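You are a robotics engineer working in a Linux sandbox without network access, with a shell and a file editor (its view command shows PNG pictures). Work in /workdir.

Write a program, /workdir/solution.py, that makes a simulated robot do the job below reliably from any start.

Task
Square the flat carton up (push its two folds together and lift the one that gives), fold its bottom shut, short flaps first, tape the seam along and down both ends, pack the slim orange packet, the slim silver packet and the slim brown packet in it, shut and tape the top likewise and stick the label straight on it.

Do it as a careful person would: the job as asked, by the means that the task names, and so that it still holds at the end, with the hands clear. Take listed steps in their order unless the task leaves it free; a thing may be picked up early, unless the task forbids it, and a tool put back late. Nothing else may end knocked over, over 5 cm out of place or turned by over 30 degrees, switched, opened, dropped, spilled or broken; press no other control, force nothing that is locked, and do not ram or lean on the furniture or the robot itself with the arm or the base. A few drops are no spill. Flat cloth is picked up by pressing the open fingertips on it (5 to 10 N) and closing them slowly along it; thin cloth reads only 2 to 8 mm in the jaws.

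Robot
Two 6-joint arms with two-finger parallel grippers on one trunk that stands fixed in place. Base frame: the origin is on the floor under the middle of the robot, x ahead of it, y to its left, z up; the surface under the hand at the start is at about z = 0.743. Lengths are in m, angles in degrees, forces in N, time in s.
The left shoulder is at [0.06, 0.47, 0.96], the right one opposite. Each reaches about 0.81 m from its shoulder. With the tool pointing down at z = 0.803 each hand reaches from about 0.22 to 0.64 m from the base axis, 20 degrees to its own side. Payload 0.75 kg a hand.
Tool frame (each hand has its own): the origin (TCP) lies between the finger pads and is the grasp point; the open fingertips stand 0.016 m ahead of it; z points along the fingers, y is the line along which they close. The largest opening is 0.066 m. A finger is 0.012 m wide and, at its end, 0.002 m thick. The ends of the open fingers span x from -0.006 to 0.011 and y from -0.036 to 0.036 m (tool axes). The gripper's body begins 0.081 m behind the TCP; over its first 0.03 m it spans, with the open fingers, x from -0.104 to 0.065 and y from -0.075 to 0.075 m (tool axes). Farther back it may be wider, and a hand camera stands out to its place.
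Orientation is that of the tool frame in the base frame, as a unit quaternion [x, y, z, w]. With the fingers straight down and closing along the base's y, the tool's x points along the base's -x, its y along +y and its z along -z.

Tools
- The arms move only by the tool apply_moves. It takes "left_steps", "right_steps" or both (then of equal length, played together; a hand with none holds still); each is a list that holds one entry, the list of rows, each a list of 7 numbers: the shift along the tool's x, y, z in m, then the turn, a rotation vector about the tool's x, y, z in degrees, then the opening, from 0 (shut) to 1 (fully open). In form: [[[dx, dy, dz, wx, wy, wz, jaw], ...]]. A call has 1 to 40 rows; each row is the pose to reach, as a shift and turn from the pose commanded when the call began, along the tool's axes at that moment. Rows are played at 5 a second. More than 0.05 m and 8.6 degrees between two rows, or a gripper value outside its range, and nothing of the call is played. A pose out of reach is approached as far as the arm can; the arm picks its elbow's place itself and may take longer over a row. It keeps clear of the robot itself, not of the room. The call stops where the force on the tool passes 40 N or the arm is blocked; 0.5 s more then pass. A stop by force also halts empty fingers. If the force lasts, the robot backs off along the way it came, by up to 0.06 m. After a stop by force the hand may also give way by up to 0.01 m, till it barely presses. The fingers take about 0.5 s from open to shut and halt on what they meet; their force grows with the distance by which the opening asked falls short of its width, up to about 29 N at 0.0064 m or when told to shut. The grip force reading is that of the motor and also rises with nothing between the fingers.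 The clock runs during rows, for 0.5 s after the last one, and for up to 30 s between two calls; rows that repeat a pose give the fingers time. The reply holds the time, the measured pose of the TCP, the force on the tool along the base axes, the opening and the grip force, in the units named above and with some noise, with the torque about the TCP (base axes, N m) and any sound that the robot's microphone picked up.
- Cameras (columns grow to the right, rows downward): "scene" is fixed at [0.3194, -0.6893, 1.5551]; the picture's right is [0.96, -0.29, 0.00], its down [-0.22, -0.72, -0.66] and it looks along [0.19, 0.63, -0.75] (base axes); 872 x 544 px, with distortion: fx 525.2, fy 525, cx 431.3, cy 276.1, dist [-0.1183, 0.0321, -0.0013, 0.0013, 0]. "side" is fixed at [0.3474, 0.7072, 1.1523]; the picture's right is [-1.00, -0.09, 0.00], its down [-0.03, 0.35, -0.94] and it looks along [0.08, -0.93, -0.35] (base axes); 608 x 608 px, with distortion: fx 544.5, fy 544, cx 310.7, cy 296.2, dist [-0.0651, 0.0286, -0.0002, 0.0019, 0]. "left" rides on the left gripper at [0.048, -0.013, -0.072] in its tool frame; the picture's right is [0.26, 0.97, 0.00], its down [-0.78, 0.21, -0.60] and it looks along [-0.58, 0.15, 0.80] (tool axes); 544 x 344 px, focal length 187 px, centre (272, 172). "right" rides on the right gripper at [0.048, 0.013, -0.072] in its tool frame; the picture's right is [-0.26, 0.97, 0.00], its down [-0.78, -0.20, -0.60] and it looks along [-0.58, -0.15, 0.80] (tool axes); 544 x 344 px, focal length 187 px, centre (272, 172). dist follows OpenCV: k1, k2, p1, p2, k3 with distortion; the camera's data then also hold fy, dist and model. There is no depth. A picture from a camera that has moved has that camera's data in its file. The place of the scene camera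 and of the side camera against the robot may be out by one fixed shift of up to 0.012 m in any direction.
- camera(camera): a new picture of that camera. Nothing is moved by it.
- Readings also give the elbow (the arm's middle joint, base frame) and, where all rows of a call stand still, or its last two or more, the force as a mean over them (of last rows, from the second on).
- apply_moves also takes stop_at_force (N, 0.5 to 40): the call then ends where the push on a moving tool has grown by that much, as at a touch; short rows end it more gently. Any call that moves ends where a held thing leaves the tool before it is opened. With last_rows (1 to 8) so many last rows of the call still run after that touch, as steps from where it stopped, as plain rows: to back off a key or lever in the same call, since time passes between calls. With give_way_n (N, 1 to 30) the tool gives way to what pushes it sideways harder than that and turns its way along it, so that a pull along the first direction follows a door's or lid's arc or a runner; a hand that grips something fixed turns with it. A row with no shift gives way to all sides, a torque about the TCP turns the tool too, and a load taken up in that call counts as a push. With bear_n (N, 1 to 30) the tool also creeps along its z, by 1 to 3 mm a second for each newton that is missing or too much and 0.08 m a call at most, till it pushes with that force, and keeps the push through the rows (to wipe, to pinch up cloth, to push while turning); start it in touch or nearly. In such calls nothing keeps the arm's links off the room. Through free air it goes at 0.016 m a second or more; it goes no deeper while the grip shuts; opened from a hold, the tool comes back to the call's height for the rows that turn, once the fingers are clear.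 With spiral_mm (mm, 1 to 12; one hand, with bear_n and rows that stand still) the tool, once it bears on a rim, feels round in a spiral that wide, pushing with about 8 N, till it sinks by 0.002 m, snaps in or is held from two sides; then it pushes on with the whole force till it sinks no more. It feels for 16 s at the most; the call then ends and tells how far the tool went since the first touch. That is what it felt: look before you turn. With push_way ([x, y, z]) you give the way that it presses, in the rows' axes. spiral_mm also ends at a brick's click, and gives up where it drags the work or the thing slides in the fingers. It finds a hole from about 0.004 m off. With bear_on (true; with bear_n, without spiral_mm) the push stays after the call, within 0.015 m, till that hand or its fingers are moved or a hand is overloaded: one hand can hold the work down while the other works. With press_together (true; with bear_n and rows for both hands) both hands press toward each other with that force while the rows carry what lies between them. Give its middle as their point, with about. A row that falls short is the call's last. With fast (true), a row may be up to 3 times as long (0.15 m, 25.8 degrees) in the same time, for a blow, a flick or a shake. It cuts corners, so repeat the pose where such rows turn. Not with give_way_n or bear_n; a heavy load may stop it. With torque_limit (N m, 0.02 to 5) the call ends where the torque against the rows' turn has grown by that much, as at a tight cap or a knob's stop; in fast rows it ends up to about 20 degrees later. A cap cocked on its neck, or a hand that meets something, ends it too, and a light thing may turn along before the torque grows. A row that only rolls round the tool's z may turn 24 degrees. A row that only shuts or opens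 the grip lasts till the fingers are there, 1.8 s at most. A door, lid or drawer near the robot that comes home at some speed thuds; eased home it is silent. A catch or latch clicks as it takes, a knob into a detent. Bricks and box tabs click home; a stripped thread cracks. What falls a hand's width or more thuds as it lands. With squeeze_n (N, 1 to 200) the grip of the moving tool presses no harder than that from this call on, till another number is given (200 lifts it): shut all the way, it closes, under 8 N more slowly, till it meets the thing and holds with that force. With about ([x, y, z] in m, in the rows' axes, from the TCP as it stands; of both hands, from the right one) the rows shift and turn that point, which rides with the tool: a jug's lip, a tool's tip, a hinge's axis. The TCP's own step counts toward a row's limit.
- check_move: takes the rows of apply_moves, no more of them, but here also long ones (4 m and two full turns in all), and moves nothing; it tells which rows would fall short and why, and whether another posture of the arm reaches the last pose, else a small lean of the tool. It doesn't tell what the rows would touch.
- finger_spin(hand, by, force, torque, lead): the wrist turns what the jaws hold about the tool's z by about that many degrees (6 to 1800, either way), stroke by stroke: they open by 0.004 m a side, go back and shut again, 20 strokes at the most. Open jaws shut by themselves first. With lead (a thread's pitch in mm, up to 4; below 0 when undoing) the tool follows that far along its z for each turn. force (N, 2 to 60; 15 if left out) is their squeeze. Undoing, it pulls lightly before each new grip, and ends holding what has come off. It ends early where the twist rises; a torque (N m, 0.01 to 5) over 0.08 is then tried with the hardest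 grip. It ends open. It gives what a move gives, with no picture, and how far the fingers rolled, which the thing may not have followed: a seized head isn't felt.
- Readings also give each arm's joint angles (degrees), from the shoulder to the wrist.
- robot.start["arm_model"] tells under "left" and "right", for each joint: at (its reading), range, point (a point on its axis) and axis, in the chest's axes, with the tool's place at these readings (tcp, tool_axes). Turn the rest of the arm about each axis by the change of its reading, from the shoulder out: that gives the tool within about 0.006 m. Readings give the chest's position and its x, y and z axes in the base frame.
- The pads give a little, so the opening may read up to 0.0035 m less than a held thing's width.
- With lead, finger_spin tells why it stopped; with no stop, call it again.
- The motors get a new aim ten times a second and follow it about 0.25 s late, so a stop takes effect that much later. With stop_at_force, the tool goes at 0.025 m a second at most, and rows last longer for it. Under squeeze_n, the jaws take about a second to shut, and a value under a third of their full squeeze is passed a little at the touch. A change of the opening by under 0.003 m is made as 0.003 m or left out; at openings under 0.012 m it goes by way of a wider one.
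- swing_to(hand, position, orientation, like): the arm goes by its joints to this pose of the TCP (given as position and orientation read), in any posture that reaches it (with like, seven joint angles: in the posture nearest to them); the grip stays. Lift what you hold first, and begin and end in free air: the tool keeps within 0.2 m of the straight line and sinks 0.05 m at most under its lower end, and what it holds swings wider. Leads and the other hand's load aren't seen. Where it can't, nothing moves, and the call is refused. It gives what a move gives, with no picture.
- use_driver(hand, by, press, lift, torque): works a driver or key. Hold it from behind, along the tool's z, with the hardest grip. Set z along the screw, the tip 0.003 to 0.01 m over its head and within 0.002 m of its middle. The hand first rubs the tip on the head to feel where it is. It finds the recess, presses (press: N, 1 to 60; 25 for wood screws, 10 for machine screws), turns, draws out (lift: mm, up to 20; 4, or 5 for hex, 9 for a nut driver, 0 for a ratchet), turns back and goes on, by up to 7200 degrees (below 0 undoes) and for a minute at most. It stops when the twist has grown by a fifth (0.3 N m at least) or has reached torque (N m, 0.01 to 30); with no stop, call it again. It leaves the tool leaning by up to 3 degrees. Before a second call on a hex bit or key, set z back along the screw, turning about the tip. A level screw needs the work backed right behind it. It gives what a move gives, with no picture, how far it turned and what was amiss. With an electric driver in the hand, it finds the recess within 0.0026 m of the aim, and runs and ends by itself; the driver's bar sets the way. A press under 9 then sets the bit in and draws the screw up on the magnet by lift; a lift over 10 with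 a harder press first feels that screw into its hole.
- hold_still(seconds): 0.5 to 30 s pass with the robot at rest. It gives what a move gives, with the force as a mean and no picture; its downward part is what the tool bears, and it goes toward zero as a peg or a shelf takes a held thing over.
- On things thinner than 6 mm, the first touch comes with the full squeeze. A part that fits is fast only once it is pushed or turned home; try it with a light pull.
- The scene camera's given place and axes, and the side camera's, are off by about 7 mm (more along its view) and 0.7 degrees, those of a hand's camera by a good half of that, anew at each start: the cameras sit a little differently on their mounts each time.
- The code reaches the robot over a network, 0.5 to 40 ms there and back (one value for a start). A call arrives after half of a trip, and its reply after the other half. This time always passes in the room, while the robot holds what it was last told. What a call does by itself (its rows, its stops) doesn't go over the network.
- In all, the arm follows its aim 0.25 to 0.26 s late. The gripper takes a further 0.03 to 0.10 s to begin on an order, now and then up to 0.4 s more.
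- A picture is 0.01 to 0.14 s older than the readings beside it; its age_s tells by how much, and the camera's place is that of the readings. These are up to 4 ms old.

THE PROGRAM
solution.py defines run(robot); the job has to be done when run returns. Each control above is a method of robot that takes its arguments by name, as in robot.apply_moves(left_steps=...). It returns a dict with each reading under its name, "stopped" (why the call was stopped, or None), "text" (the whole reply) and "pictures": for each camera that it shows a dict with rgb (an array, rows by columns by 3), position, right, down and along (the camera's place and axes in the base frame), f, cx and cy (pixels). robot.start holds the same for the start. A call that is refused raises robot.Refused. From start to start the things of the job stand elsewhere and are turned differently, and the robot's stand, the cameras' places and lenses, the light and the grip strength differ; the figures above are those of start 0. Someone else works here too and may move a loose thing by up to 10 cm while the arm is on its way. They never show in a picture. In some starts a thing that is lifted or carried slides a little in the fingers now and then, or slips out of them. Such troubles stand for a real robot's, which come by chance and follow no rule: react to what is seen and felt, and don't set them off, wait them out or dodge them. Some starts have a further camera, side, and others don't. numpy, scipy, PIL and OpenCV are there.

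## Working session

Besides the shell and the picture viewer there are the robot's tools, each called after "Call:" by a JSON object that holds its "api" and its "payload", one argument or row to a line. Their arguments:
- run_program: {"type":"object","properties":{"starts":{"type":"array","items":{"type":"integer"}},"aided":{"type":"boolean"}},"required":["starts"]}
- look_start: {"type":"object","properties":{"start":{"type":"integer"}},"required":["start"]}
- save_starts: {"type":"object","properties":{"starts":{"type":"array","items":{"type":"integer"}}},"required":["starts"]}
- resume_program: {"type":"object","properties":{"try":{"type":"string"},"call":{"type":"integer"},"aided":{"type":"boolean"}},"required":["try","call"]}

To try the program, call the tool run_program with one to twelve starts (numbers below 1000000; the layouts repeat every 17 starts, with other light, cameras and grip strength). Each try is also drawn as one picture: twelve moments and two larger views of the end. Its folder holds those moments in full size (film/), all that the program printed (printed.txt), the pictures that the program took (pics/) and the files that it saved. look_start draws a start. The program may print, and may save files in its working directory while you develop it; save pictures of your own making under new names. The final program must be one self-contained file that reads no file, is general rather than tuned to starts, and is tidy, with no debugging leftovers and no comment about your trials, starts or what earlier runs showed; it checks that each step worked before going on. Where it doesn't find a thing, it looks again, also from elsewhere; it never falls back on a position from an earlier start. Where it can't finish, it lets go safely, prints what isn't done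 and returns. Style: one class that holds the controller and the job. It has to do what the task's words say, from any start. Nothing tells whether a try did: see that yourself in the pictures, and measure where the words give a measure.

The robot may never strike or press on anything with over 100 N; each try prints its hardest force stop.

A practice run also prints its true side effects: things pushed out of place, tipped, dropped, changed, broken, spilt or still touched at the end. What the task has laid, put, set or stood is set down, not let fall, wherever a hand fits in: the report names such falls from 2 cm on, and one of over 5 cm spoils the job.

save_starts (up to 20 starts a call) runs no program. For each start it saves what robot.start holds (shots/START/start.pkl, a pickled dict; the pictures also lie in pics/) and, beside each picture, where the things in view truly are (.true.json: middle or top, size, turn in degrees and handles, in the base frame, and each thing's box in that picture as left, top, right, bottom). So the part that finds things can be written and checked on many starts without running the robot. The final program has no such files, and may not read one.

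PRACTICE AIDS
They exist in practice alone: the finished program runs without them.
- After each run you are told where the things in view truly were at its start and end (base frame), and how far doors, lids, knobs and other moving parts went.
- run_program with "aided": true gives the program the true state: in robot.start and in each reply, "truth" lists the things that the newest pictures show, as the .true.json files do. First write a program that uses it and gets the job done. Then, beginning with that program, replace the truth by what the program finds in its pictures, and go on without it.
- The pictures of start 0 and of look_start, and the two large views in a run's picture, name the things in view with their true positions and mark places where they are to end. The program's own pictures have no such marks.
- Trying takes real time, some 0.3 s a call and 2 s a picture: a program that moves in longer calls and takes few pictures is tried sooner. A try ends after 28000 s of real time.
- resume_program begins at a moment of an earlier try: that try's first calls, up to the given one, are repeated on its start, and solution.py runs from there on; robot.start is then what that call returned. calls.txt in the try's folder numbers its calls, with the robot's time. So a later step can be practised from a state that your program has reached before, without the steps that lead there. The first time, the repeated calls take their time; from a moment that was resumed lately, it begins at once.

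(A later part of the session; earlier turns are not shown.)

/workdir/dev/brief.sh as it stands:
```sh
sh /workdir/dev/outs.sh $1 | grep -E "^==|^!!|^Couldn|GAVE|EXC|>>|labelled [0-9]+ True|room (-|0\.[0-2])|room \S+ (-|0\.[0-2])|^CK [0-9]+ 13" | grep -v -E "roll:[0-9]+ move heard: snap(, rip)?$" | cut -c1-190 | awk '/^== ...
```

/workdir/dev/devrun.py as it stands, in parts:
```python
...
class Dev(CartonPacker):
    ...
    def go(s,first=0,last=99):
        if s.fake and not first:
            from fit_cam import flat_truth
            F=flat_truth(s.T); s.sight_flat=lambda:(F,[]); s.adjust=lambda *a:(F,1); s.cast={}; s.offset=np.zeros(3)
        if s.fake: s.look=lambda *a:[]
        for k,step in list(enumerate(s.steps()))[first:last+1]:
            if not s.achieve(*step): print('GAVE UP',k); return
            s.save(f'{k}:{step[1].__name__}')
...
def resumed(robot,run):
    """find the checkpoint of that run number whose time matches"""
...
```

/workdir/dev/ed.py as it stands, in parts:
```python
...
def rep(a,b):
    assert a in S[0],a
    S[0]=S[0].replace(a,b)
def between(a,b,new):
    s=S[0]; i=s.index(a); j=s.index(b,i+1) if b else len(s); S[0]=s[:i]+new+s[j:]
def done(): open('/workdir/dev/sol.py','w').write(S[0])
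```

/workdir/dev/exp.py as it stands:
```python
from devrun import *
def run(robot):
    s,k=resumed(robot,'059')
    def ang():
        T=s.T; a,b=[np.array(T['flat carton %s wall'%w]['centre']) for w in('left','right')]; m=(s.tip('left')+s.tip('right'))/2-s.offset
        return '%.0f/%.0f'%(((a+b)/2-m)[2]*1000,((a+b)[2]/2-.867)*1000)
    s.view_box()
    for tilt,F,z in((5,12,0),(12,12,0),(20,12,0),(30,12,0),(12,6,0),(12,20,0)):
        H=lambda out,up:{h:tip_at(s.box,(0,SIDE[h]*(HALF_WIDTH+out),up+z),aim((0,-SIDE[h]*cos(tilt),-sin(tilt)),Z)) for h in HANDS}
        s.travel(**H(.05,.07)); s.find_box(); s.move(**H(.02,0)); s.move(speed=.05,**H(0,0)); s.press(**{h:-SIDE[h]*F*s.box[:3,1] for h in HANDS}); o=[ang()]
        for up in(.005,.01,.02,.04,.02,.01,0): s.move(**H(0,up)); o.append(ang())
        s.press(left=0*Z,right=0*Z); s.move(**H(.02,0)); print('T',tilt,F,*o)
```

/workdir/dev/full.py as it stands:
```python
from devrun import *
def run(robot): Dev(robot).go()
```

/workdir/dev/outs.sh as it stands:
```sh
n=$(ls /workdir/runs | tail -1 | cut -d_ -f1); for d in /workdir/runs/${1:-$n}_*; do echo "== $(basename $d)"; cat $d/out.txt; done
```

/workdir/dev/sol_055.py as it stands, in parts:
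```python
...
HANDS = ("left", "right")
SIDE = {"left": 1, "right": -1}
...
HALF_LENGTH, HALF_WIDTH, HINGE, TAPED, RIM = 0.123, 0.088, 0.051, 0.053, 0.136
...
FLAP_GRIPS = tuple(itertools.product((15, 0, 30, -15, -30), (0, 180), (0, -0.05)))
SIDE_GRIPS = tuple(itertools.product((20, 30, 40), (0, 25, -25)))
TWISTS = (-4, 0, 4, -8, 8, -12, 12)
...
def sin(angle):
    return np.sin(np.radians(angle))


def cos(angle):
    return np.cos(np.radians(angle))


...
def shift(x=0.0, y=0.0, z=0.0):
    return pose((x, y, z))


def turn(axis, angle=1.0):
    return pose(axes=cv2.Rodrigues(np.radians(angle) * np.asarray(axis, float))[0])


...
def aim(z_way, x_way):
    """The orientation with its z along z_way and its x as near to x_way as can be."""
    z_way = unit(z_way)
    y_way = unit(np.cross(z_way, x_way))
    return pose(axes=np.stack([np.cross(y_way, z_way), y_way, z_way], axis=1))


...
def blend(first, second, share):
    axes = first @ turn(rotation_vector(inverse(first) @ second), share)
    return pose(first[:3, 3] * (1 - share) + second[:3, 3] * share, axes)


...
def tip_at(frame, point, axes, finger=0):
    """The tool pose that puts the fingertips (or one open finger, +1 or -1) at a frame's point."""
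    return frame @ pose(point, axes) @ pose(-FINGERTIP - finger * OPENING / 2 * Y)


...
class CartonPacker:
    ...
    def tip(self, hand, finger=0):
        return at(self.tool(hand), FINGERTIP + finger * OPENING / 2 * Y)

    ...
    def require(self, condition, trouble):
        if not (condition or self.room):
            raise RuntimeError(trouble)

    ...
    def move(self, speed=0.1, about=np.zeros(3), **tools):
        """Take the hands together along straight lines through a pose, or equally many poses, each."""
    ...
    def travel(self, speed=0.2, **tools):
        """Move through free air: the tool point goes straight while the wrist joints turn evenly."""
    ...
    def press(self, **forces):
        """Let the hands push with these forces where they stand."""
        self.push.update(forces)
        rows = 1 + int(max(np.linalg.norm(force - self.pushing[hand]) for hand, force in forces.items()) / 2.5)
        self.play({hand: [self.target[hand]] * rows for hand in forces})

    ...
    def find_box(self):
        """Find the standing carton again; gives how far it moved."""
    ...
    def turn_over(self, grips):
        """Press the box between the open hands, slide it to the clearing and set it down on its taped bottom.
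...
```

```bash
cd /workdir/dev; sed -n '/def turn_over/,/def lead_by_flap/p' sol_055.py | head -16; cat dry.py; cat pdry.sh; cat devrun.py; sh brief.sh 059 12
```

```text
    def turn_over(self, grips):
        """Press the box between the open hands, slide it to the clearing and set it down on its taped bottom.

        A grip is a hand's tilt at first, and its spin on the long wall.
        """
        frames = [self.box] + [self.clearing @ shift(z=height) @ turn(Y, -angle) for height, angle in
                               ((RIM + 0.002, 0), (RIM + 0.06, 0), (RIM + 0.06, 90), (0.15, 180), (TAPED - 0.003, 180))]

        def clamp(stages, out, up=0.0):
            tools = {hand: [] for hand in HANDS}
            for stage, (hand, (first, spin)) in itertools.product(stages, grips.items()):
                leg = min(int(stage), len(frames) - 2)
                frame = shift(z=up) @ blend(frames[leg], frames[leg + 1], stage - leg)
                tilt = np.interp(stage, range(len(frames)), (first, 15, 0, 0, 0, -32))
                axes = turn(Y, spin) @ aim((0, -SIDE[hand] * cos(tilt), -sin(tilt)), Z)
                tools[hand].append(tip_at(frame, SIDE[hand] * (HALF_WIDTH + out) * Y, axes))
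"""kinematic dry run of dev/exp.py on layouts: dry.py [layouts]"""
import sys,os,json,glob,re,pickle,traceback; sys.path.insert(0,'/workdir/dev')
from off import *
class Fake:
    class Refused(Exception): pass
    def __init__(s,start,state=None):
        s.layout=start%17; s.start=R(start%17).start; T=truth(start%17)
        s.q={h:np.delete(s.start[h+'_joint angles'],2) for h in HANDS}; s.cmd={h:tool_pose(h,s.q[h]) for h in HANDS}; s.jaw={h:1 for h in HANDS}; s.t=0
        for f in sorted(glob.glob('/workdir/runs/*/state_[67]?.pkl')):
            if int(f.split('start')[1].split('/')[0])%17==s.layout and int(f.split('/')[3][:3])>=37: T={**pickle.load(open(f,'rb'))['T'],**T}
        c=T['flat carton']['centre']; T.setdefault('red tape gun',dict(name='red tape gun',centre=[.52,c[1]-.43,c[2]+.027],yaw=10,size=[.307,.125,.058]))
        if state:
            d=pickle.load(open(state,'rb')); T=d['T']; s.cmd=dict(d['ordered']); s.q={h:arm_joints(h,s.cmd[h]) for h in HANDS}
        s.T=list(T.values()); s.pics=s.start['pictures']; s.start.update(s.reply()); s.start['pictures']=s.pics; s.warn=set(); s.near={}; s.trace=[]
    def reply(s):
        r=dict(stopped=None,text='time_s',time_s=round(s.t,1),truth=s.T,pictures={})
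        for h in HANDS:
            r[h+'_position']=s.cmd[h][:3,3].tolist(); r[h+'_orientation']=Rotation.from_matrix(s.cmd[h][:3,:3]).as_quat().tolist(); r[h+'_joint angles']=np.insert(s.q[h],2,0).tolist()
            r[h+'_wrist_force']=[0,0,0]; r[h+'_ft_torque']=[0,0,0]; r[h+'_gripper_width']=s.jaw[h]*0.066; r[h+'_gripper_force']=0
        return r
    def apply_moves(s,**kw):
        st=[f for f in traceback.extract_stack() if f.filename.endswith('sol.py') and f.name not in('play','call','move','travel','perform')]; where='/'.join(f'{f.name}:{f.lineno}' for f in st[-2:])
        A=dict(s.cmd); H=[h for h in HANDS if h+'_steps' in kw]; n=len(kw[H[0]+'_steps'][0]); assert n<=40
        for k in range(n):
            for h in H:
                r=kw[h+'_steps'][0][k]; T=A[h]@pose(r[:3],turn(r[3:6])); d,a=gap(s.cmd[h],T); s.cmd[h]=T
                if d>0.05 or a>8.6: raise s.Refused(f'row too long {d} {a}')
                q=arm_joints(h,T)
                if q is None: raise s.Refused('cmd out of reach')
                if np.abs(q-s.q[h]).max()>40: s.warn.add(f'{where} {h} jump')
                s.q[h]=q; s.jaw[h]=r[6]
            for h in H: s.hits(h,where)
            s.trace.append((where,dict(s.q),dict(s.jaw)))
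        s.t+=0.5+0.2*n; return s.reply()
    def swing_to(s,hand,position,orientation,like=None):
        s.cmd[hand]=pose(position,Rotation.from_quat(orientation).as_matrix()); s.q[hand]=arm_joints(hand,s.cmd[hand]); return s.reply()
    def hits(s,h,where):
        L=np.linspace; w=s.jaw[h]*.033; T=s.p.goal(h) if 0 else s.cmd[h]
        parts=dict(rail=block(L(-.03,.03,5),L(-.075,.075,9),(-.081,-.11)),dummy=block(L(-.11,-.06,4),L(-.021,.021,3),(-.095,-.13)),cam=block((.04,.066),L(-.021,.021,3),(-.075,-.105)),
            finger=np.vstack([L([0,k*(w+.006),0.004],[0,k*(w+.04),-.05],5) for k in(-1,1)]),wrist=block((-.04,0,.04),(-.04,0,.04),L(-.12,-.23,5)))
        obst={'plate':(shift(-.1,0,.415),np.array([.56,1.3,.83]))}
        for t in s.T:
            if t['name'] in('label','label feeder','red tape gun') or 'packet' in t['name']:
                if not any(k in where for k in {'label':('label',),'feeder':('label',),'gun':('gun','tape'),'packet':('rake','pack','label','shove')}[t['name'].split()[-1]]): obst[t['name'].split()[-1]]=(pose(t['centre'],turn(Z,t['yaw'])),np.maximum(t['size'],.02))
        if 'gun' in obst: G=obst['gun'][0]; obst['gun']=(G@shift(.036,.009),np.array([.1,.1,.058])); obst['handle']=(G@shift(-.087,-.018),np.array([.13,.02,.03]))
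        O=s.cmd[HANDS[h=='left']]; obst.update(Orail=(O@shift(z=-.096),np.array([.06,.15,.03])),Odummy=(O@shift(-.07,0,-.112),np.array([.08,.042,.036])),Ocam=(O@shift(.045,0,-.09),np.array([.042,.042,.03])),Owrist=(O@shift(z=-.175),np.array([.08,.08,.13])),Ofinger=(O@shift(z=-.035),np.array([.025,.03+s.jaw[HANDS[h=='left']]*.066,.1])))
        for n,P in parts.items():
            P=at(T,P)
            for o,(F,size) in obst.items():
                d=(np.abs(at(inverse(F),P))-size/2).max(1).min()
                k=f"{where.split(':')[0]} {h[0]} {n}-{o}"
                if d<(.004 if o[0]!='O' else -.006 if o=='Ofinger' else 0): s.near[k]=min(s.near.get(k,(9,'')),(round(d*1000),where.split('/')[0]))
    def hold_still(s,seconds): s.t+=seconds; return s.reply()
    def camera(s,camera): return dict(text='taken',stopped=None,pictures={camera:s.pics[camera]},truth=s.T)
if __name__=='__main__':
    src=open('/workdir/dev/full.py').read(); m=re.search(r"state=\('(\w+)',(\d+)\)",src)
    D='/tmp/dry/'+(sys.argv+['a'])[1]; os.system(f'rm -rf {D}; mkdir -p {D}'); os.chdir(D); out=sys.stdout; W={}; WH={}
    for start in [int(m.group(1).split('start')[1])] if m else map(int,sys.argv[1:] or range(17)):
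        sys.stdout=open('out.txt','w',buffering=1); g={}; exec(compile(src,'/workdir/dev/full.py','exec'),g); f=Fake(start,m and f'/workdir/runs/{m.group(1)}/state_{m.group(2)}.pkl')
        try: g['run'](f); res='ok'
        except RuntimeError as e: res=str(e)+str([f'{x.name}:{x.lineno}' for x in traceback.extract_tb(e.__traceback__) if x.filename.endswith('sol.py')][:3])
        for k,(d,w) in f.near.items(): W.setdefault(k,[]).append(f'{start}:{d}'); WH[k]=w
        L=[l.strip(' >\n') for l in open('out.txt') if l.startswith('  >') and ('room' not in l or min(map(float,l.split()[-2:]))<float(os.environ.get('ROOM',.5)))]
        print(start,res,round(f.t),*L,*sorted(f.warn),sep=' | ',file=out,end='\n' if f.warn or L else '; ')
    print(file=out)
    for k in W: print(k,WH[k].split(':')[1],'-',*W[k][:8],file=out)
for g in "0 1 2 3 4 5 6 7" "8 9 10 11 12 13 14 15 16"; do ( OMP_NUM_THREADS=1 python /workdir/dev/dry.py $g > /tmp/dry2_$(echo $g | cut -d' ' -f1).txt 2>&1 ) & done; wait; cat /tmp/dry2_?.txt | grep -v -E '^$|finger-handle' | sed -E 's/\| pack brown 0 [^|]*room -[0-9.]+ 1.0 ?/|rake/' | cut -c1-250 | head -40
"""dev wrapper round sol.CartonPacker: logging, truth comparison, checkpoints"""
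import sys,os,re,pickle,time,traceback,types; sys.path.insert(0,'/workdir/dev')
import numpy as np
src=open('/workdir/dev/sol.py').read(); sol=types.ModuleType('sol'); exec(compile(src,'/workdir/dev/sol.py','exec'),sol.__dict__); globals().update({k:v for k,v in sol.__dict__.items() if k[0]!='_' and k!='run'})
np.set_printoptions(precision=3,suppress=True,linewidth=200,legacy='1.25')
f0=lambda a,k=0:','.join('%.*f'%(k,x) for x in a)
class Dev(CartonPacker):
    def __init__(s,robot,state=None):
        CartonPacker.__init__(s,robot); s.n=0; s.T={}
        if state: s.__dict__.update(pickle.load(open('/workdir/runs/%s/state_%d.pkl'%state,'rb')))
        s.fake=robot.__class__.__name__=='Fake'; s.note(robot.start); globals()['logf']=open('log.txt','w',buffering=1); open('sol_used.py','w').write(src)
    def note(s,r):
        for t in r.get('truth') or []: s.T[t['name']]=t
    def save(s,tag=''):
        pickle.dump({k:v for k,v in s.__dict__.items() if k not in('robot','reading','logf','fake') and not callable(v)},open(f'state_{s.n}.pkl','wb')); print('CK',s.n,tag,'t',s.reading['time_s'],s.ang())
    def ang(s):
        T=s.T
        if 'flat carton' not in T: return ''
        g=lambda n:'%.0f'%T['flat carton '+n]['now'] if 'flat carton '+n in T else '?'; t=T['flat carton']
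        return f"c {f0(t['centre'],3)} y{t['yaw']:.0f} t{t['tilt']} w{g('left wall')} "+' '.join(e[0]+','.join(g(f'{n} {e} flap') for n in('left','right','front','back')) for e in('bottom','top'))
    def call(s,control,**kw):
        if s.room: return s.reading
        s.n+=1; r=CartonPacker.call(s,control,**kw); s.note(r)
        st=[f for f in traceback.extract_stack() if f.filename.endswith('sol.py') and f.name not in('play','call','<listcomp>')]
        where=' '.join(f'{f.name}:{f.lineno}' for f in st[-2:-1])+' '+(st[-1].name if st else '')
        extra=[l for l in r['text'].split('\n') if not re.match(r'(left_|right_|chest|time_s|taken|stops so far|(left|right) joints allow)',l)]
        if control=='camera':
            pickle.dump(dict(name=kw['camera'],pic=r['pictures'][kw['camera']],reading={k:v for k,v in s.reading.items() if k not in('pictures','truth')},T=dict(s.T),cal=(s.zero_error,s.mount_error,s.cast)),open(f'v{s.n:03d}.pkl','wb')) if not s.fake else 0
            print(s.n,where,kw['camera'],file=logf)
        else:
            print(s.n,where,*[f"| {h[0]} e {f0((s.tool(h)-s.goal(h))[:3,3]*1000)} F {f0(r[h+'_wrist_force'])} w{s.width(h)*1000:.0f}" for h in HANDS if h+'_steps' in kw],'|',s.ang(),*extra,file=logf)
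        for l in extra:
            if 'heard: rip' not in l: print('   >>',s.n,where,l[:200])
        return r
    def order(s,h,q):
        T=CartonPacker.order(s,h,q); return tool_pose(h,q) if s.fake else T
    def rehearse(s,step,options,*a):
        f=step.__func__; twins=[]
        def g(self,*b): self.why={}; f(self,*b); twins.append(self)
        c,r=CartonPacker.rehearse(s,types.MethodType(g,s),options,*a); T={h:twins[list(options).index(c[h])] for h in HANDS}
        print('  >',f.__name__,*a,list(c.values()),*[T[h].why[h] for h in HANDS if T[h].room[h]<.5],'room',*['%.1f'%T[h].room[h] for h in HANDS]); return c,r
    def blame(s,h,t):
        s.why[h]='%s@%s %s'%(h[0],[f.lineno for f in traceback.extract_stack() if f.filename.endswith('sol.py') and f.name not in('move','travel','solve','play','press','settle','grip')][-1],t)
    def solve(s,h,T):
        old=s.room and s.room[h]; q=CartonPacker.solve(s,h,T)
        if s.room and s.room[h]<old: s.blame(h,'far')
        return q
    def play(s,paths,**k):
        old=s.room and dict(s.room); CartonPacker.play(s,paths,**k)
        for h in paths if s.room else []:
            if s.room[h]<min(old[h],.5):
                q=min(paths[h],key=lambda q:s.room_at(h,q)); m=np.minimum(q-s.zero_error[h]-JOINT_MIN,JOINT_MAX-q+s.zero_error[h])/JOINT_SPARE
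                s.blame(h,'jump' if s.room_at(h,q)>s.room[h]+1e-6 else f'q{m.argmin()+1}' if m.min()<s.room[h]+1e-6 else 'obst')
    def true_box(s):
        t=s.T['flat carton']; F=pose([*t['centre'][:2],s.box[2,3]],turn(Z,t['yaw']))
        return min([shift(*s.offset[:2])@F@shift(0,k*.0865)@turn(Z,a) for k in(-1,1) for a in(0,180)],key=lambda B:gap(B,s.box)[0]+gap(B,s.box)[1]/1000)
    def find_box(s):
        if s.fake or s.room: return 0
        s.best=-1; d=CartonPacker.find_box(s); B=s.true_box(); print('  box',s.n,'moved %.0f'%(d*1000),'err',f0((s.box-B)[:2,3]*1000),'%.1f'%(heading(s.box)-heading(B)),'score %.2f'%s.best,'at',f0(s.box[:2,3],3),round(heading(s.box))); return d
    def adjust(s,flat,views):
        F,a=CartonPacker.adjust(s,flat,views); s.offset=F[:3,3]-s.T['flat carton']['centre']+[0,0,.0017]; print('  adjust',round(a,2),s.vs_flat(F),*[f0(s.zero_error[h],1) for h in HANDS]); return F,a
    def vs_flat(s,F):
        t=s.T.get('flat carton')
        return t and f"err {f0((F[:3,3]-t['centre']+[0,0,.0017])*1000)} {heading(F)-t['yaw']:.1f}"
    def search(s,*a,**k):
        r=CartonPacker.search(s,*a,**k); s.best=max(getattr(s,'best',-1),r[1]); s.scores=getattr(s,'scores',[])[-3:]+[r[1]]; return r
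    def find_lying(s,skews):
        if s.fake or s.room: return 0
        s.best=-1; d=CartonPacker.find_lying(s,skews); print('  lying',s.n,s.vs_flat(s.flat),'skew',s.skew,'score %.2f'%s.best); return d
    def true_on_table(s,name,z=0,spin=0):
        t=s.T[name]; return pose([*np.add(t['centre'],s.offset)[:2],s.table+z],turn(Z,t['yaw']+spin))
    def true_gun(s): return s.true_on_table('red tape gun',.023)@shift(-.058,-.018)
    def find_gun(s,reach):
        if s.room: return 0
        if s.fake: s.gun=s.true_gun(); s.obstacles['tape roll']=(s.gun@shift(.094,.027),np.array([.05,.05,.035])); return 0
        s.best=-1; s.support=0; d=CartonPacker.find_gun(s,reach); E=inverse(s.true_gun())@s.gun; print('  gun',s.n,'moved %.0f'%(d*1000),'err',f0(E[:2,3]*1000),'%.1f'%heading(E),'score %.2f'%s.best,s.support); return d
    def fit(s,*a,**k):
        r=CartonPacker.fit(s,*a,**k); s.support=max(r[1],getattr(s,'support',0)); return r
    def held_gun(s):
        from core2 import gun_truth
        g=shift(-.058,-.018,.023); return pose(s.offset)@gun_truth(s.T['red tape gun'],s.tool('right')@inverse(s.hold))@g
    def measure_hold(s):
        if s.room or s.fake: return
        s.support=0; CartonPacker.measure_hold(s); G=s.held_gun(); M=s.tool('right')@inverse(s.hold)
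        print('  hold',s.n,f0(s.hold[:3,3]*1000),'sag %.0f'%np.degrees(np.arctan2(s.hold[0,2],-s.hold[2,2])),'roller err',f0((at(inverse(G)@M,ROLLER)-ROLLER)*1000),'rot',f0(rotation_vector(inverse(G)@M),1),'n',s.support)
    def roll(s,*st):
        for x in st:
            CartonPacker.roll(s,x)
            if not(s.room or s.fake): print('    roller',x,f0(at(inverse(s.true_box()@shift(z=HINGE))@s.held_gun(),ROLLER)*1000),file=logf)
    cheat=False
    def find_packet(s,c,views,reach,yaws):
        G=s.true_on_table(f'slim {c} packet'); old=s.packet
        if s.fake: s.packet=G; return 0
        s.best=-1
        try: d=CartonPacker.find_packet(s,c,views,reach,yaws)
        except RuntimeError:
            if not s.cheat: print('  packet',c,'not seen %.2f'%s.best); raise
        E=inverse(G)@s.packet; print('  packet',c,s.n,'err',f0(E[:2,3]*1000),'%.0f'%((heading(E)+90)%180-90),'score %.2f'%s.best)
        if s.cheat: s.packet=min(G,G@turn(Z,180),key=lambda P:gap(P,old)[1])
        return gap(old,s.packet)[0]
    def rake(s,*a):
        CartonPacker.rake(s,*a)
        if s.fake and not s.room:
            t=min([t for t in s.T.values() if 'packet' in t['name']],key=lambda t:np.linalg.norm(t['centre']-s.packet[:3,3])); t['centre'][:2]=(s.packet[:3,3]-.07*s.packet[:3,1]*np.sign(s.packet[0,1]))[:2]
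    def find_label(s,views,reach):
        G=s.true_on_table('label',.075,90); s.best=-1
        if s.fake: s.pinpoint=lambda *a:(G,1)
        d=CartonPacker.find_label(s,views,reach); E=inverse(G)@s.label; print('  label',s.n,'err',f0(E[:2,3]*1000),'%.1f'%heading(E),'score %.2f'%s.best); return d
    def tape_marks(s,top,views):
        m=CartonPacker.tape_marks(s,top,views)|s.fake; print('  tape',s.n,''.join('.#'[int(x)] for x in m)); return m
    def stands(s):
        if s.fake: s.rise(.33); s.stand_by(s.spot[:3,3]+.1*Z,.33); return True
        s.scores=[]; r=CartonPacker.stands(s); print('  stands',r,f0(s.scores,2)); return r
    def bottom_up(s):
        if s.fake: s.view_box(); return not s.flaps_up
        return CartonPacker.bottom_up(s)
    def find_packed(s,c):
        if s.fake: s.pinpoint=lambda *a:(s.floor()@shift(0,.05*(1 if c=='orange' else -1)),1)
        s.best=-1; r=CartonPacker.find_packed(s,c); B=inverse(s.true_box()); t=s.T[f'slim {c} packet']
        print('  inbox',s.n,c,'score %.2f'%s.best,'seen',f0(at(inverse(s.box),s.packet[:3,3])[:2]*1000),'true',f0(at(B,np.add(t['centre'],s.offset))*1000),'%.0f'%((t['yaw']-heading(s.box)+90)%180-90)); return r
    def is_labelled(s):
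        if s.fake: s.view_box(); s.asked=getattr(s,'asked',0)+1; return s.asked>1
        r=CartonPacker.is_labelled(s); t=s.T['label']; print('  labelled',s.n,r,'score %.2f'%s.scores[-1],'true',f0(at(inverse(s.true_box()),np.add(t['centre'],s.offset))*1000),'%.0f'%((t['yaw']-heading(s.true_box()))%180-90)); return r
    def check_lying(s):
        r=CartonPacker.check_lying(s)
        if s.fake:
            s.skew=26 if s.skew<10 else 86
            if s.skew>80: s.flat=s.flat@shift(.047)
        return s.skew
    def succeeds(s,name,step,*a):
        def g(*a):
            try: step(*a)
            except Exception as e: print('!!',s.n,[f'{f.name}:{f.lineno}' for f in traceback.extract_tb(e.__traceback__) if f.filename.endswith('sol.py') and f.name not in('perform','require','play')],s.ang()); raise
        if s.fake: step(*a); return True
        return CartonPacker.succeeds(s,name,g,*a)
    def go(s,first=0,last=99):
        if s.fake and not first:
            from fit_cam import flat_truth
            F=flat_truth(s.T); s.sight_flat=lambda:(F,[]); s.adjust=lambda *a:(F,1); s.cast={}; s.offset=np.zeros(3)
        if s.fake: s.look=lambda *a:[]
        for k,step in list(enumerate(s.steps()))[first:last+1]:
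            if not s.achieve(*step): print('GAVE UP',k); return
            s.save(f'{k}:{step[1].__name__}')
    def require(s,c,t):
        if not(s.fake and 'fingers' in t): CartonPacker.require(s,c,t)
def resumed(robot,run):
    """find the checkpoint of that run number whose time matches"""
    import glob
    for f in glob.glob(f'/workdir/runs/{run}_start*/out.txt'):
        for l in open(f):
            m=re.match(r'CK (\d+) (\d+):\S+ t ([\d.]+)',l)
            if m and abs(float(m[3])-robot.start['time_s'])<.16: return Dev(robot,(f.split('/')[-2],int(m[1]))),int(m[2])+1
    raise Exception('no checkpoint at %s'%robot.start['time_s'])
== 059_start0
!! 335 ['pack_packet:1355'] c 0.454,-0.009,0.795 y-25 t90 w90 b90,90,90,90 t0,-0,0,0
Couldn't pack the orange packet: the orange packet isn't in the box
!! 363 ['pack_packet:1350', 'find_packet:1161'] c 0.454,-0.009,0.795 y-25 t90 w90 b90,90,90,90 t0,-0,0,0
Couldn't pack the orange packet: the orange packet isn't in sight
!! 391 ['pack_packet:1350', 'find_packet:1161'] c 0.454,-0.009,0.795 y-25 t90 w90 b90,90,90,90 t0,-0,0,0
Couldn't pack the orange packet: the orange packet isn't in sight
!! 419 ['pack_packet:1350', 'find_packet:1161'] c 0.454,-0.009,0.795 y-25 t90 w90 b90,90,90,90 t0,-0,0,0
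Couldn't pack the orange packet: the orange packet isn't in sight
!! 447 ['pack_packet:1350', 'find_packet:1161'] c 0.454,-0.009,0.795 y-25 t90 w90 b90,90,90,90 t0,-0,0,0
Couldn't pack the orange packet: the orange packet isn't in sight
== 059_start12
!! 312 ['pack_packet:1350', 'find_packet:1161'] c 0.440,-0.001,0.797 y-25 t90 w88 b90,90,90,90 t0,-0,0,0
Couldn't pack the orange packet: the orange packet isn't in sight
!! 340 ['pack_packet:1350', 'find_packet:1161'] c 0.440,-0.001,0.797 y-25 t90 w88 b90,90,90,90 t0,-0,0,0
Couldn't pack the orange packet: the orange packet isn't in sight
  labelled 699 True score 0.81 true 4,-35,52 1
CK 699 13:label_box t 1022.8 c 0.442,-0.004,0.797 y-25 t90 w88 b90,90,90,90 t90,90,90,90
== 059_start15
   >> 274 turn_over:922 move stopped in row 17 (right hand): the force on the tool passed its limit at 41 N (the readings are from after the stop); the commanded pose is now the measured one
!! 274 ['right_box:1341', 'turn_over:922', 'move:479'] c 0.503,-0.040,0.867 y171 t90 w89 b93,92,90,90 t0,-0,1,0
Couldn't turn the box over: stopped in row 17 (right hand): the force on the tool passed its limit at 41 N (the readings are from after the stop); the commanded pose is now the measured one
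   >> 349 pack:1185 move stopped in row 8 (left hand): the held thing left the tool; the commanded pose is now the measured one
!! 349 ['pack_packet:1354', 'pack:1185', 'move:479'] c 0.462,-0.005,0.783 y-25 t90 w89 b90,90,90,90 t-0,0,1,0
Couldn't pack the orange packet: stopped in row 8 (left hand): the held thing left the tool; the commanded pose is now the measured one
   >> 356 set_down:549 travel stopped in row 15 (left hand): the force on the tool passed its limit at 40 N (the readings are from after the stop); the commanded pose is now the measured one
!! 356 ['recover:565', 'set_down:549', 'travel:497'] c 0.462,-0.005,0.783 y-25 t90 w89 b90,90,90,90 t-0,0,1,0
Couldn't draw back: stopped in row 15 (left hand): the force on the tool passed its limit at 40 N (the readings are from after the stop); the commanded pose is now the measured one
!! 398 ['pack_packet:1354', 'pack:1190', 'move:477', 'solve:405'] c 0.450,-0.028,0.783 y-16 t90 w89 b90,90,90,90 t-0,0,1,0
== 059_start6
!! 95 ['open_carton:1309'] c 0.410,-0.173,0.735 y-86 t0 w2 b0,-0,0,0 t0,0,-0,0
Couldn't open the carton: the carton stays flat
   >> 296 turn_over:922 move stopped in row 17 (right hand): the force on the tool passed its limit at 42 N (the readings are from after the stop); the commanded pose is now the measured one
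!! 296 ['right_box:1341', 'turn_over:922', 'move:479'] c 0.503,-0.102,0.869 y171 t90 w89 b94,92,90,90 t0,0,1,2
Couldn't turn the box over: stopped in row 17 (right hand): the force on the tool passed its limit at 42 N (the readings are from after the stop); the commanded pose is now the measured one
  > pack brown 0 [(0, 0, 24), (0, 0, 20)] l@1181 obst room -1.5 1.0
  labelled 697 True score 0.76 true 5,-39,52 0
CK 697 13:label_box t 1037.2 c 0.455,-0.018,0.785 y-27 t90 w89 b90,90,90,90 t90,90,90,90
```

```bash
cd /workdir/dev; cp full.py exp.py; cat lay.py | head -20; OMP_NUM_THREADS=1 python lay.py | cut -c1-260; ./L 059_15 268 276 170;  ./L 059_12 268 290 170 | grep turn_over
```

```text
import json,glob
from core import *
W=330; im=np.full((W*3,W*6,3),255,np.uint8)
for s in range(17):
    T={}
    for f in glob.glob(f'/workdir/shots/{s}/pics/*.true.json'):
        for t in json.load(open(f))['things']: T[t['name']]=t
    o=np.array([s%6*W,s//6*W]); px=lambda p:(o+np.array([W/2-p[1]*250,W-10-p[0]*250])).astype(int)
    def rect(c,yaw,a,b,col,x0=None):
        P=[(pose([*c[:2],0],rot('z',yaw))@[x,y,0,1])[:2] for x,y in((-a if x0 is None else x0,-b),(a,-b),(a,b),(-a if x0 is None else x0,b))]
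        cv2.polylines(im,[np.array([px(p) for p in P])],True,col,1,cv2.LINE_AA)
    for k,t in T.items():
        if k=='flat carton': rect(t['centre'],t['yaw'],.29,.137,(0,120,200),-.12)
        elif 'flat carton' not in k and 'size' in t and 'centre' in t and abs(t['centre'][1])<.62 and t['centre'][0]<1.1: rect(t['centre'],t['yaw'],t['size'][0]/2,t['size'][1]/2,(200,0,0) if 'packet' in k else (0,0,0))
    rect((.44,-.09),-25,.123,.088,(0,160,0))
    for y in(.47,-.47): cv2.circle(im,px((.06,y)),4,(0,0,0))
    cv2.putText(im,str(s),o+[5,20],0,.6,(0,0,0)); cv2.rectangle(im,o,o+W,(200,200,200))
cv2.imwrite('/workdir/v/m.png',im)
268 turn_over:919 move | l e 7,6,1 F -3,6,1 w66 | r e 1,-4,-2 F -4,-4,2 w66 | c 0.465,-0.008,0.867 y153 t90 w89 b93,92,90,90 t0,-0,0,1
269 turn_over:922 move | l e 9,5,1 F 7,10,-0 w66 | r e 2,-3,-4 F -8,-12,3 w66 | c 0.466,-0.008,0.867 y153 t90 w89 b93,92,90,90 t0,-0,0,1
270 turn_over:922 move | l e 7,8,-5 F 6,11,-1 w66 | r e 3,-1,1 F -4,-10,-3 w66 | c 0.466,-0.005,0.867 y153 t90 w89 b93,92,90,90 t0,-0,0,1
271 turn_over:922 move | l e 8,7,-4 F 7,6,-3 w66 | r e -0,-0,-1 F -5,-9,1 w66 | c 0.427,-0.027,0.867 y170 t89 w89 b93,92,90,90 t0,-0,0,1
272 turn_over:922 move | l e 6,5,1 F 2,8,0 w66 | r e -2,-1,-3 F -2,-7,2 w66 | c 0.425,-0.028,0.917 y170 t91 w89 b93,92,90,90 t0,-0,0,1
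273 turn_over:922 move | l e 10,5,7 F 2,6,3 w65 | r e 2,0,6 F -1,-8,2 w65 | c 0.469,-0.035,0.901 y170 t90 w89 b93,92,90,90 t0,-0,1,0
274 turn_over:922 move | l e 8,5,0 F -0,0,-1 w66 | r e 13,-1,42 F 0,-1,0 w66 | c 0.503,-0.040,0.867 y171 t90 w89 b93,92,90,90 t0,-0,1,0 stopped in row 17 (right hand): th
275 recover:560 grip | r e 1,-0,2 F 1,0,-2 w66 | c 0.503,-0.040,0.867 y171 t90 w89 b93,92,90,90 t0,-0,1,0
276 rise:534 travel | l e 2,1,15 F -1,0,-1 w66 | r e -1,-1,6 F 1,-0,-2 w66 | c 0.503,-0.041,0.867 y171 t90 w89 b93,92,90,90 t0,-0,1,0
268 turn_over:922 move | l e 5,4,-2 F 8,9,-2 w66 | r e 3,-1,1 F -5,-10,-2 w66 | c 0.451,-0.004,0.881 y155 t90 w88 b94,91,90,90 t0,-0,0,1
269 turn_over:922 move | l e 6,4,-1 F 5,5,-2 w66 | r e -2,1,-1 F -4,-8,1 w66 | c 0.427,0.007,0.883 y171 t89 w88 b94,91,90,90 t0,-0,0,1
270 turn_over:922 move | l e 4,2,-0 F 2,6,1 w66 | r e -1,1,0 F 1,-6,-3 w66 | c 0.426,0.006,0.930 y171 t89 w88 b94,91,90,90 t0,-0,0,1
271 turn_over:922 move | l e 2,1,2 F -0,9,1 w66 | r e 1,-1,-2 F -1,-7,-4 w66 | c 0.442,0.001,0.948 y-105 t89 w88 b92,90,90,90 t0,-0,0,1
272 turn_over:922 move | l e -2,-0,1 F -2,10,0 w66 | r e 5,-3,3 F -1,-9,2 w66 | c 0.423,0.003,0.914 y-11 t91 w88 b92,90,90,90 t0,-0,0,1
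273 turn_over:922 move | l e 4,5,3 F -2,10,2 w66 | r e 1,-3,2 F -4,-9,2 w66 | c 0.412,0.008,0.797 y-10 t90 w88 b91,90,90,90 t0,-0,0,1
274 turn_over:925 press | l e 4,5,-0 F -3,5,1 w66 | r e 1,-3,-2 F -2,-2,2 w66 | c 0.412,0.008,0.797 y-10 t90 w88 b91,90,90,90 t0,-0,0,1
275 turn_over:927 move | l e 1,-0,-1 F 4,-2,-1 w66 | r e 1,-1,-1 F 3,1,-3 w66 | c 0.412,0.008,0.797 y-10 t90 w88 b91,90,90,90 t0,-0,0,1
```

```bash
cd /workdir/dev; cat > /tmp/e.py <<'EOF'
from ed import *
between('    def turn_over(self, grips):','    def lead_by_flap','''    def turn_over(self, grips):
        """Press the box between the open hands, slide it to the clearing and set it down on its taped bottom.

        A grip is a hand's tilt at first, and its spin on the long wall. The fingertips carry only when nearly level.
        """
        frames = [self.box] + [self.clearing @ shift(z=height) @ turn(Y, -angle) for height, angle in
                               ((RIM, 0), (RIM + 0.07, 0), (RIM + 0.07, 90), (0.15, 180), (0.08, 180), (0.05, 180))]

        def clamp(stages, out, up=0.0):
            tools = {hand: [] for hand in HANDS}
            for stage, (hand, (first, spin)) in itertools.product(stages, grips.items()):
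                leg = min(int(stage), len(frames) - 2)
                frame = shift(z=up) @ blend(frames[leg], frames[leg + 1], stage - leg)
                tilt = np.interp(stage, range(len(frames)), (first, 10, 0, 0, 0, -12, -28))
                axes = turn(Y, spin) @ aim((0, -SIDE[hand] * cos(tilt), -sin(tilt)), Z)
                tools[hand].append(tip_at(frame, SIDE[hand] * (HALF_WIDTH + out) * Y, axes))
            return tools

        self.jaw = {hand: 1.0 for hand in HANDS}
        self.travel(**{hand: tools[0] for hand, tools in clamp([0], 0.05, 0.07).items()})
        self.require(self.find_box() < 0.018, "the box was moved")
        self.move(**clamp([0], 0.02))
        self.move(speed=0.05, **clamp([0], 0))
        for stage, frame in enumerate(frames):
            self.push = {hand: -SIDE[hand] * 13 * frame[:3, 1] + Z for hand in HANDS}
            self.move(**clamp(np.linspace(stage - 1, stage, 9) if stage else [0] * 7, 0))
            span = np.linalg.norm(self.tip("left") - self.tip("right"))
            self.require(span > 2 * HALF_WIDTH - 0.015, "the box slipped from the hands")
        self.press(left=0 * Z, right=0 * Z)
        self.box, self.flaps_up = self.clearing @ shift(z=TAPED), 4
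        self.move(**clamp([len(frames) - 1], 0.03, 0.01))

''')
rep("SIDE_GRIPS = tuple(itertools.product((20, 30, 40), (0, 25, -25)))","SIDE_GRIPS = tuple(itertools.product((10, 20, 30, 40), (0, 25, -25)))")
done()
EOF
cat ed.py; python /tmp/e.py 2>&1 || PYTHONPATH=. python /tmp/e.py; sed -n '/def turn_over/,/def lead_by_flap/p' sol_055.py | tail -18; sed -i "s/('room' not in l or min/('room' not in l or os.environ.get('SHOW','zzz') in l or min/" dry.py;  SHOW=turn_over sh pdry.sh
```

```text
"""tiny edit helper: from ed import *; rep/between; done()"""
S=[open('/workdir/dev/sol.py').read()]
def rep(a,b):
    assert a in S[0],a
    S[0]=S[0].replace(a,b)
def between(a,b,new):
    s=S[0]; i=s.index(a); j=s.index(b,i+1) if b else len(s); S[0]=s[:i]+new+s[j:]
def done(): open('/workdir/dev/sol.py','w').write(S[0])
Traceback (most recent call last):
  File "/tmp/e.py", line 1, in <module>
    from ed import *
ModuleNotFoundError: No module named 'ed'
                tools[hand].append(tip_at(frame, SIDE[hand] * (HALF_WIDTH + out) * Y, axes))
            return tools

        self.jaw = {hand: 1.0 for hand in HANDS}
        self.travel(**{hand: tools[0] for hand, tools in clamp([0], 0.05, 0.07).items()})
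        self.require(self.find_box() < 0.018, "the box was moved")
        self.move(**clamp([0], 0.02))
        self.move(speed=0.05, **clamp([0], 0))
        for stage, frame in enumerate(frames):
            self.push = {hand: -SIDE[hand] * 8 * frame[:3, 1] for hand in HANDS}
            self.move(**clamp(np.linspace(stage - 1, stage, 9) if stage else [0] * 4, 0))
            span = np.linalg.norm(self.tip("left") - self.tip("right"))
            self.require(span > 2 * HALF_WIDTH - 0.015, "the box slipped from the hands")
        self.press(left=0 * Z, right=0 * Z)
        self.box, self.flaps_up = self.clearing @ shift(z=TAPED), 4
        self.move(**clamp([len(frames) - 1], 0.03, 0.01))

    def lead_by_flap(self, frames, find, grip):
0 | ok | 847 | turn_over [(10, 0), (10, 0)] room 1.0 1.0 | pack orange 1 [(0.03, 0, 28), (0, 0, 20)] l@1180 obst room 0.0 1.0 |rake| stick_label [20, 20] l@1276 q6 room 0.3 1.0
1 | ok | 835 | turn_over [(10, 0), (10, 25)] room 1.0 1.0
2 | ok | 847 | turn_over [(10, 0), (10, 25)] room 1.0 1.0 | stick_label [25, 20] l@1281 q4 room 0.3 1.0
3 | ok | 856 | turn_over [(10, 0), (10, 0)] room 1.0 1.0 |rake
4 | ok | 840 | turn_over [(10, 0), (10, 0)] room 1.0 1.0
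5 | ok | 828 | turn_over [(40, 0), (10, 0)] room 1.0 1.0
6 | ok | 836 | turn_over [(40, 0), (10, 25)] l@923 obst room 0.1 1.0 |rake
7 | ok | 863 | turn_over [(30, 0), (10, 25)] l@923 obst room 0.4 1.0
open_carton r finger-gun 1309 - 4:2 6:0
open_up r finger-gun 802 - 4:2 6:2
right_box l dummy-label 1342 - 6:-2
right_box l wrist-label 1342 - 6:1 7:3
open_carton l finger-packet 1309 - 7:1
open_up l finger-packet 802 - 7:1
square_carton l finger-packet 1315 - 7:1
8 | ok | 810 | turn_over [(10, 0), (10, 25)] room 1.0 1.0
9 | ok | 842 | turn_over [(40, 0), (10, 0)] room 1.0 1.0 | pack brown 0 [(0.03, 170, 28), (0, 0, 20)] l@1182 obst room 0.2 1.0
10 | ok | 799 | turn_over [(10, 0), (10, 0)] room 1.0 1.0
11 | ok | 844 | turn_over [(40, 0), (10, 0)] room 1.0 0.6 |rake
12 | ok | 843 | turn_over [(10, 0), (10, 25)] room 1.0 1.0
13 | ok | 839 | turn_over [(20, -25), (10, 25)] room 1.0 1.0 | stick_label [20, 20] l@1288 obst room 0.4 1.0
14 | the work is out of reach['achieve:1393', 'seal:1333', 'perform:428'] | 285 | open_up [5, 45] r@799 q2 room 0.8 0.4 | square_up [5, 10] r@832 far room 0.6 -99.0 | take_gun [-4, -4] r@1073 far room 1.0 -99.0
15 | ok | 826 | turn_over [(30, 0), (10, 0)] room 1.0 0.9
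16 | ok | 838 | turn_over [(10, 0), (10, 25)] room 1.0 1.0 | stick_label [20, 20] l@1288 obst room 0.3 1.0
open_carton r finger-gun 1309 - 9:-8 13:-11
open_up r finger-gun 802 - 9:-6 13:-8
right_box l dummy-label 1342 - 13:3
label_box l rail-plate 1367 - 16:4
```

```bash
cd /workdir/dev; sed -i 's/(first, 10, 0, 0, 0, -12, -28)/(first, 10, 0, 0, 0, -24, -32)/' sol.py; cat > exp.py <<'EOF'
from devrun import *
def run(robot):
    s,k=resumed(robot,'059'); s.go(k,k)
EOF
```

```text
(no output)
```

Call:
{"api": "resume_program", "payload": {
  "try": "059_start15",
  "call": 254,
  "aided": true
}}

```text
start 15: the program ran to its end; ended at 452 s after 31 calls; force stops 0; side effects: none; picture: runs/063_start15/film.png
truly, at the start (base frame, m): flat carton middle [0.436, -0.034, 0.733], turned -89.0 degrees; slim orange packet middle [0.339, 0.336, 0.742], turned 85.0 degrees; flat carton inside top [0.392, -0.034, 0.819], turned -89.0 degrees; slim silver packet middle [0.407, 0.246, 0.742], turned -99.0 degrees; slim brown packet middle [0.504, 0.266, 0.742], turned -106.0 degrees; label middle [0.631, 0.202, 0.806], turned -108.0 degrees; flat carton left bottom flap middle [0.346, 0.0, 0.74], turned to 0.0 degrees (shut 90.0, open 0.0); flat carton front bottom flap middle [0.343, -0.035, 0.733], turned to 0.0 degrees (shut 90.0, open 0.0); flat carton left wall middle [0.436, 0.001, 0.74], turned to 2.0 degrees (shut 90.0, open 0.0); flat carton back bottom flap middle [0.345, -0.205, 0.743], turned to 0.0 degrees (shut 90.0, open 0.0); flat carton right bottom flap middle [0.349, -0.24, 0.736], turned to -0.0 degrees (shut 90.0, open 0.0); flat carton left top flap middle [0.526, 0.002, 0.74], turned to 0.0 degrees (shut 90.0, open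 0.0); flat carton back wall middle [0.438, -0.204, 0.743], turned to 178.0 degrees (shut 90.0, open 0.0); flat carton front top flap middle [0.53, -0.033, 0.733], turned to 0.0 degrees (shut 90.0, open 0.0); flat carton right wall middle [0.439, -0.239, 0.736], turned to 2.0 degrees (shut 90.0, open 0.0); flat carton back top flap middle [0.532, -0.203, 0.743], turned to 0.0 degrees (shut 90.0, open 0.0)
truly, at the end (base frame, m): flat carton middle [0.444, -0.031, 0.783], turned -10.0 degrees; slim orange packet middle [0.339, 0.336, 0.742], turned 85.0 degrees; slim silver packet middle [0.407, 0.246, 0.742], turned -99.0 degrees; slim brown packet middle [0.504, 0.266, 0.742], turned -106.0 degrees; label middle [0.631, 0.202, 0.806], turned -108.0 degrees; flat carton back top flap middle [0.414, -0.203, 0.877], turned to -0.9 degrees (shut 90.0, open 0.0); flat carton front top flap middle [0.444, -0.032, 0.877], turned to 0.6 degrees (shut 90.0, open 0.0); red tape gun middle [0.461, -0.437, 0.76], turned 20.0 degrees; flat carton left top flap middle [0.309, -0.095, 0.873], turned to 0.0 degrees (shut 90.0, open 0.0); flat carton back wall middle [0.414, -0.202, 0.783], turned to 90.6 degrees (shut 90.0, open 0.0); flat carton left wall middle [0.309, -0.095, 0.783], turned to 89.4 degrees (shut 90.0, open 0.0); flat carton right top flap middle [0.549, -0.139, 0.873], turned to -0.0 degrees (shut 90.0, open 0.0); flat carton back bottom flap middle [0.422, -0.16, 0.733], turned to 90.3 degrees (shut 90.0, open 0.0); flat carton front bottom flap middle [0.436, -0.074, 0.733], turned to 90.3 degrees (shut 90.0, open 0.0); flat carton left bottom flap middle [0.352, -0.102, 0.738], turned to 91.4 degrees (shut 90.0, open 0.0); flat carton right wall middle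 [0.549, -0.139, 0.783], turned to 89.4 degrees (shut 90.0, open 0.0)
truly, parts that move: flat carton left bottom flap turns from 90 (shut) to 0 (open) degrees: 0 at the start, 0 to 93.4 on the way, 91.4 at the end; flat carton front bottom flap turns from 90 (shut) to 0 (open) degrees: 0 at the start, 0 to 90.4 on the way, 90.3 at the end; flat carton left wall turns from 90 (shut) to 0 (open) degrees: 2 at the start, 2 to 89.4 on the way, 89.4 at the end; flat carton back bottom flap turns from 90 (shut) to 0 (open) degrees: 0 at the start, 0 to 90.4 on the way, 90.3 at the end; flat carton right bottom flap turns from 90 (shut) to 0 (open) degrees: -0 at the start, -0 to 92.4 on the way, 91 at the end; flat carton left top flap turns from 90 (shut) to 0 (open) degrees: 0 at the start, 0 to 0 on the way, 0 at the end; flat carton back wall turns from 90 (shut) to 0 (open) degrees: 178 at the start, 90.6 to 178 on the way, 90.6 at the end; flat carton front top flap turns from 90 (shut) to 0 (open) degrees: 0 at the start, 0 to 0.6 on the way, 0.6 at the end
```

```bash
cd /workdir/dev; ./L 063_15 255 290 170 | grep turn_over; cat ../runs/063_start15/out.txt | cut -c1-150
```

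```text
263 turn_over:917 travel | l e -2,0,1 F -5,3,-0 w66 | r e -0,-2,-3 F -0,-1,1 w66 | c 0.464,-0.010,0.867 y154 t90 w89 b93,92,90,90 t0,-0,0,2
267 turn_over:919 move | l e -0,0,0 F -0,1,1 w66 | r e 1,-1,0 F -1,-1,1 w66 | c 0.464,-0.010,0.867 y154 t90 w89 b93,92,90,90 t0,-0,0,2
268 turn_over:920 move | l e 6,6,1 F -4,7,0 w66 | r e 0,-2,-0 F -3,-5,4 w66 | c 0.466,-0.008,0.867 y153 t90 w89 b93,92,90,90 t0,-0,0,0
269 turn_over:923 move | l e 9,7,1 F 4,19,0 w66 | r e 1,0,-0 F -11,-17,3 w66 | c 0.467,-0.007,0.867 y153 t90 w89 b93,92,90,90 t0,-0,1,-1
270 turn_over:923 move | l e 11,8,-1 F 8,12,-4 w66 | r e -2,2,-0 F -4,-14,2 w66 | c 0.438,-0.027,0.867 y170 t90 w89 b93,92,90,90 t0,-0,1,-1
271 turn_over:923 move | l e 9,6,1 F 6,9,-3 w66 | r e -3,2,1 F -2,-10,-3 w66 | c 0.435,-0.028,0.938 y171 t90 w89 b93,92,90,90 t0,-0,1,-1
272 turn_over:923 move | l e 11,6,9 F 2,14,2 w66 | r e -1,1,-2 F -4,-13,-7 w66 | c 0.449,-0.031,0.933 y-138 t89 w89 b93,92,90,90 t0,-0,1,-1
273 turn_over:923 move | l e 1,1,5 F -3,16,1 w66 | r e 10,-7,2 F -3,-14,0 w66 | c 0.455,-0.038,0.883 y-12 t90 w89 b92,92,90,90 t0,-0,1,-1
274 turn_over:923 move | l e 8,6,1 F 1,15,-1 w66 | r e 5,-3,2 F -3,-15,-3 w66 | c 0.444,-0.031,0.783 y-10 t90 w89 b91,91,90,90 t0,-0,1,-1
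275 turn_over:923 move | l e 10,6,4 F -1,17,2 w66 | r e 4,-3,0 F -4,-15,1 w66 | c 0.444,-0.031,0.783 y-10 t90 w89 b91,91,90,90 t0,-0,1,-1
276 turn_over:926 press | l e 11,6,1 F -0,3,2 w66 | r e 3,-4,-2 F -2,-3,1 w66 | c 0.444,-0.031,0.783 y-10 t90 w89 b91,91,90,90 t0,-0,1,-1
277 turn_over:928 move | l e 1,1,-2 F 5,-3,-4 w66 | r e 0,1,0 F 1,2,-2 w66 | c 0.444,-0.031,0.783 y-10 t90 w89 b91,91,90,90 t0,-0,1,-1
  box 259 moved 0 err -1,-0 -0.6 score 0.70 at 0.425,-0.084 -27
  tape 262 ############################################.....
  > turn_over [(30, 0), (10, 0)] room 1.0 1.0
  box 266 moved 1 err -1,1 -0.5 score 0.71 at 0.424,-0.083 -26
  box 282 moved 4 err 0,-1 0.6 score 0.74 at 0.428,-0.113 -9
  tape 285 .................................................
CK 285 6:right_box t 451.3 c 0.444,-0.031,0.783 y-10 t90 w89 b91,91,90,90 t0,-0,1,-1
```

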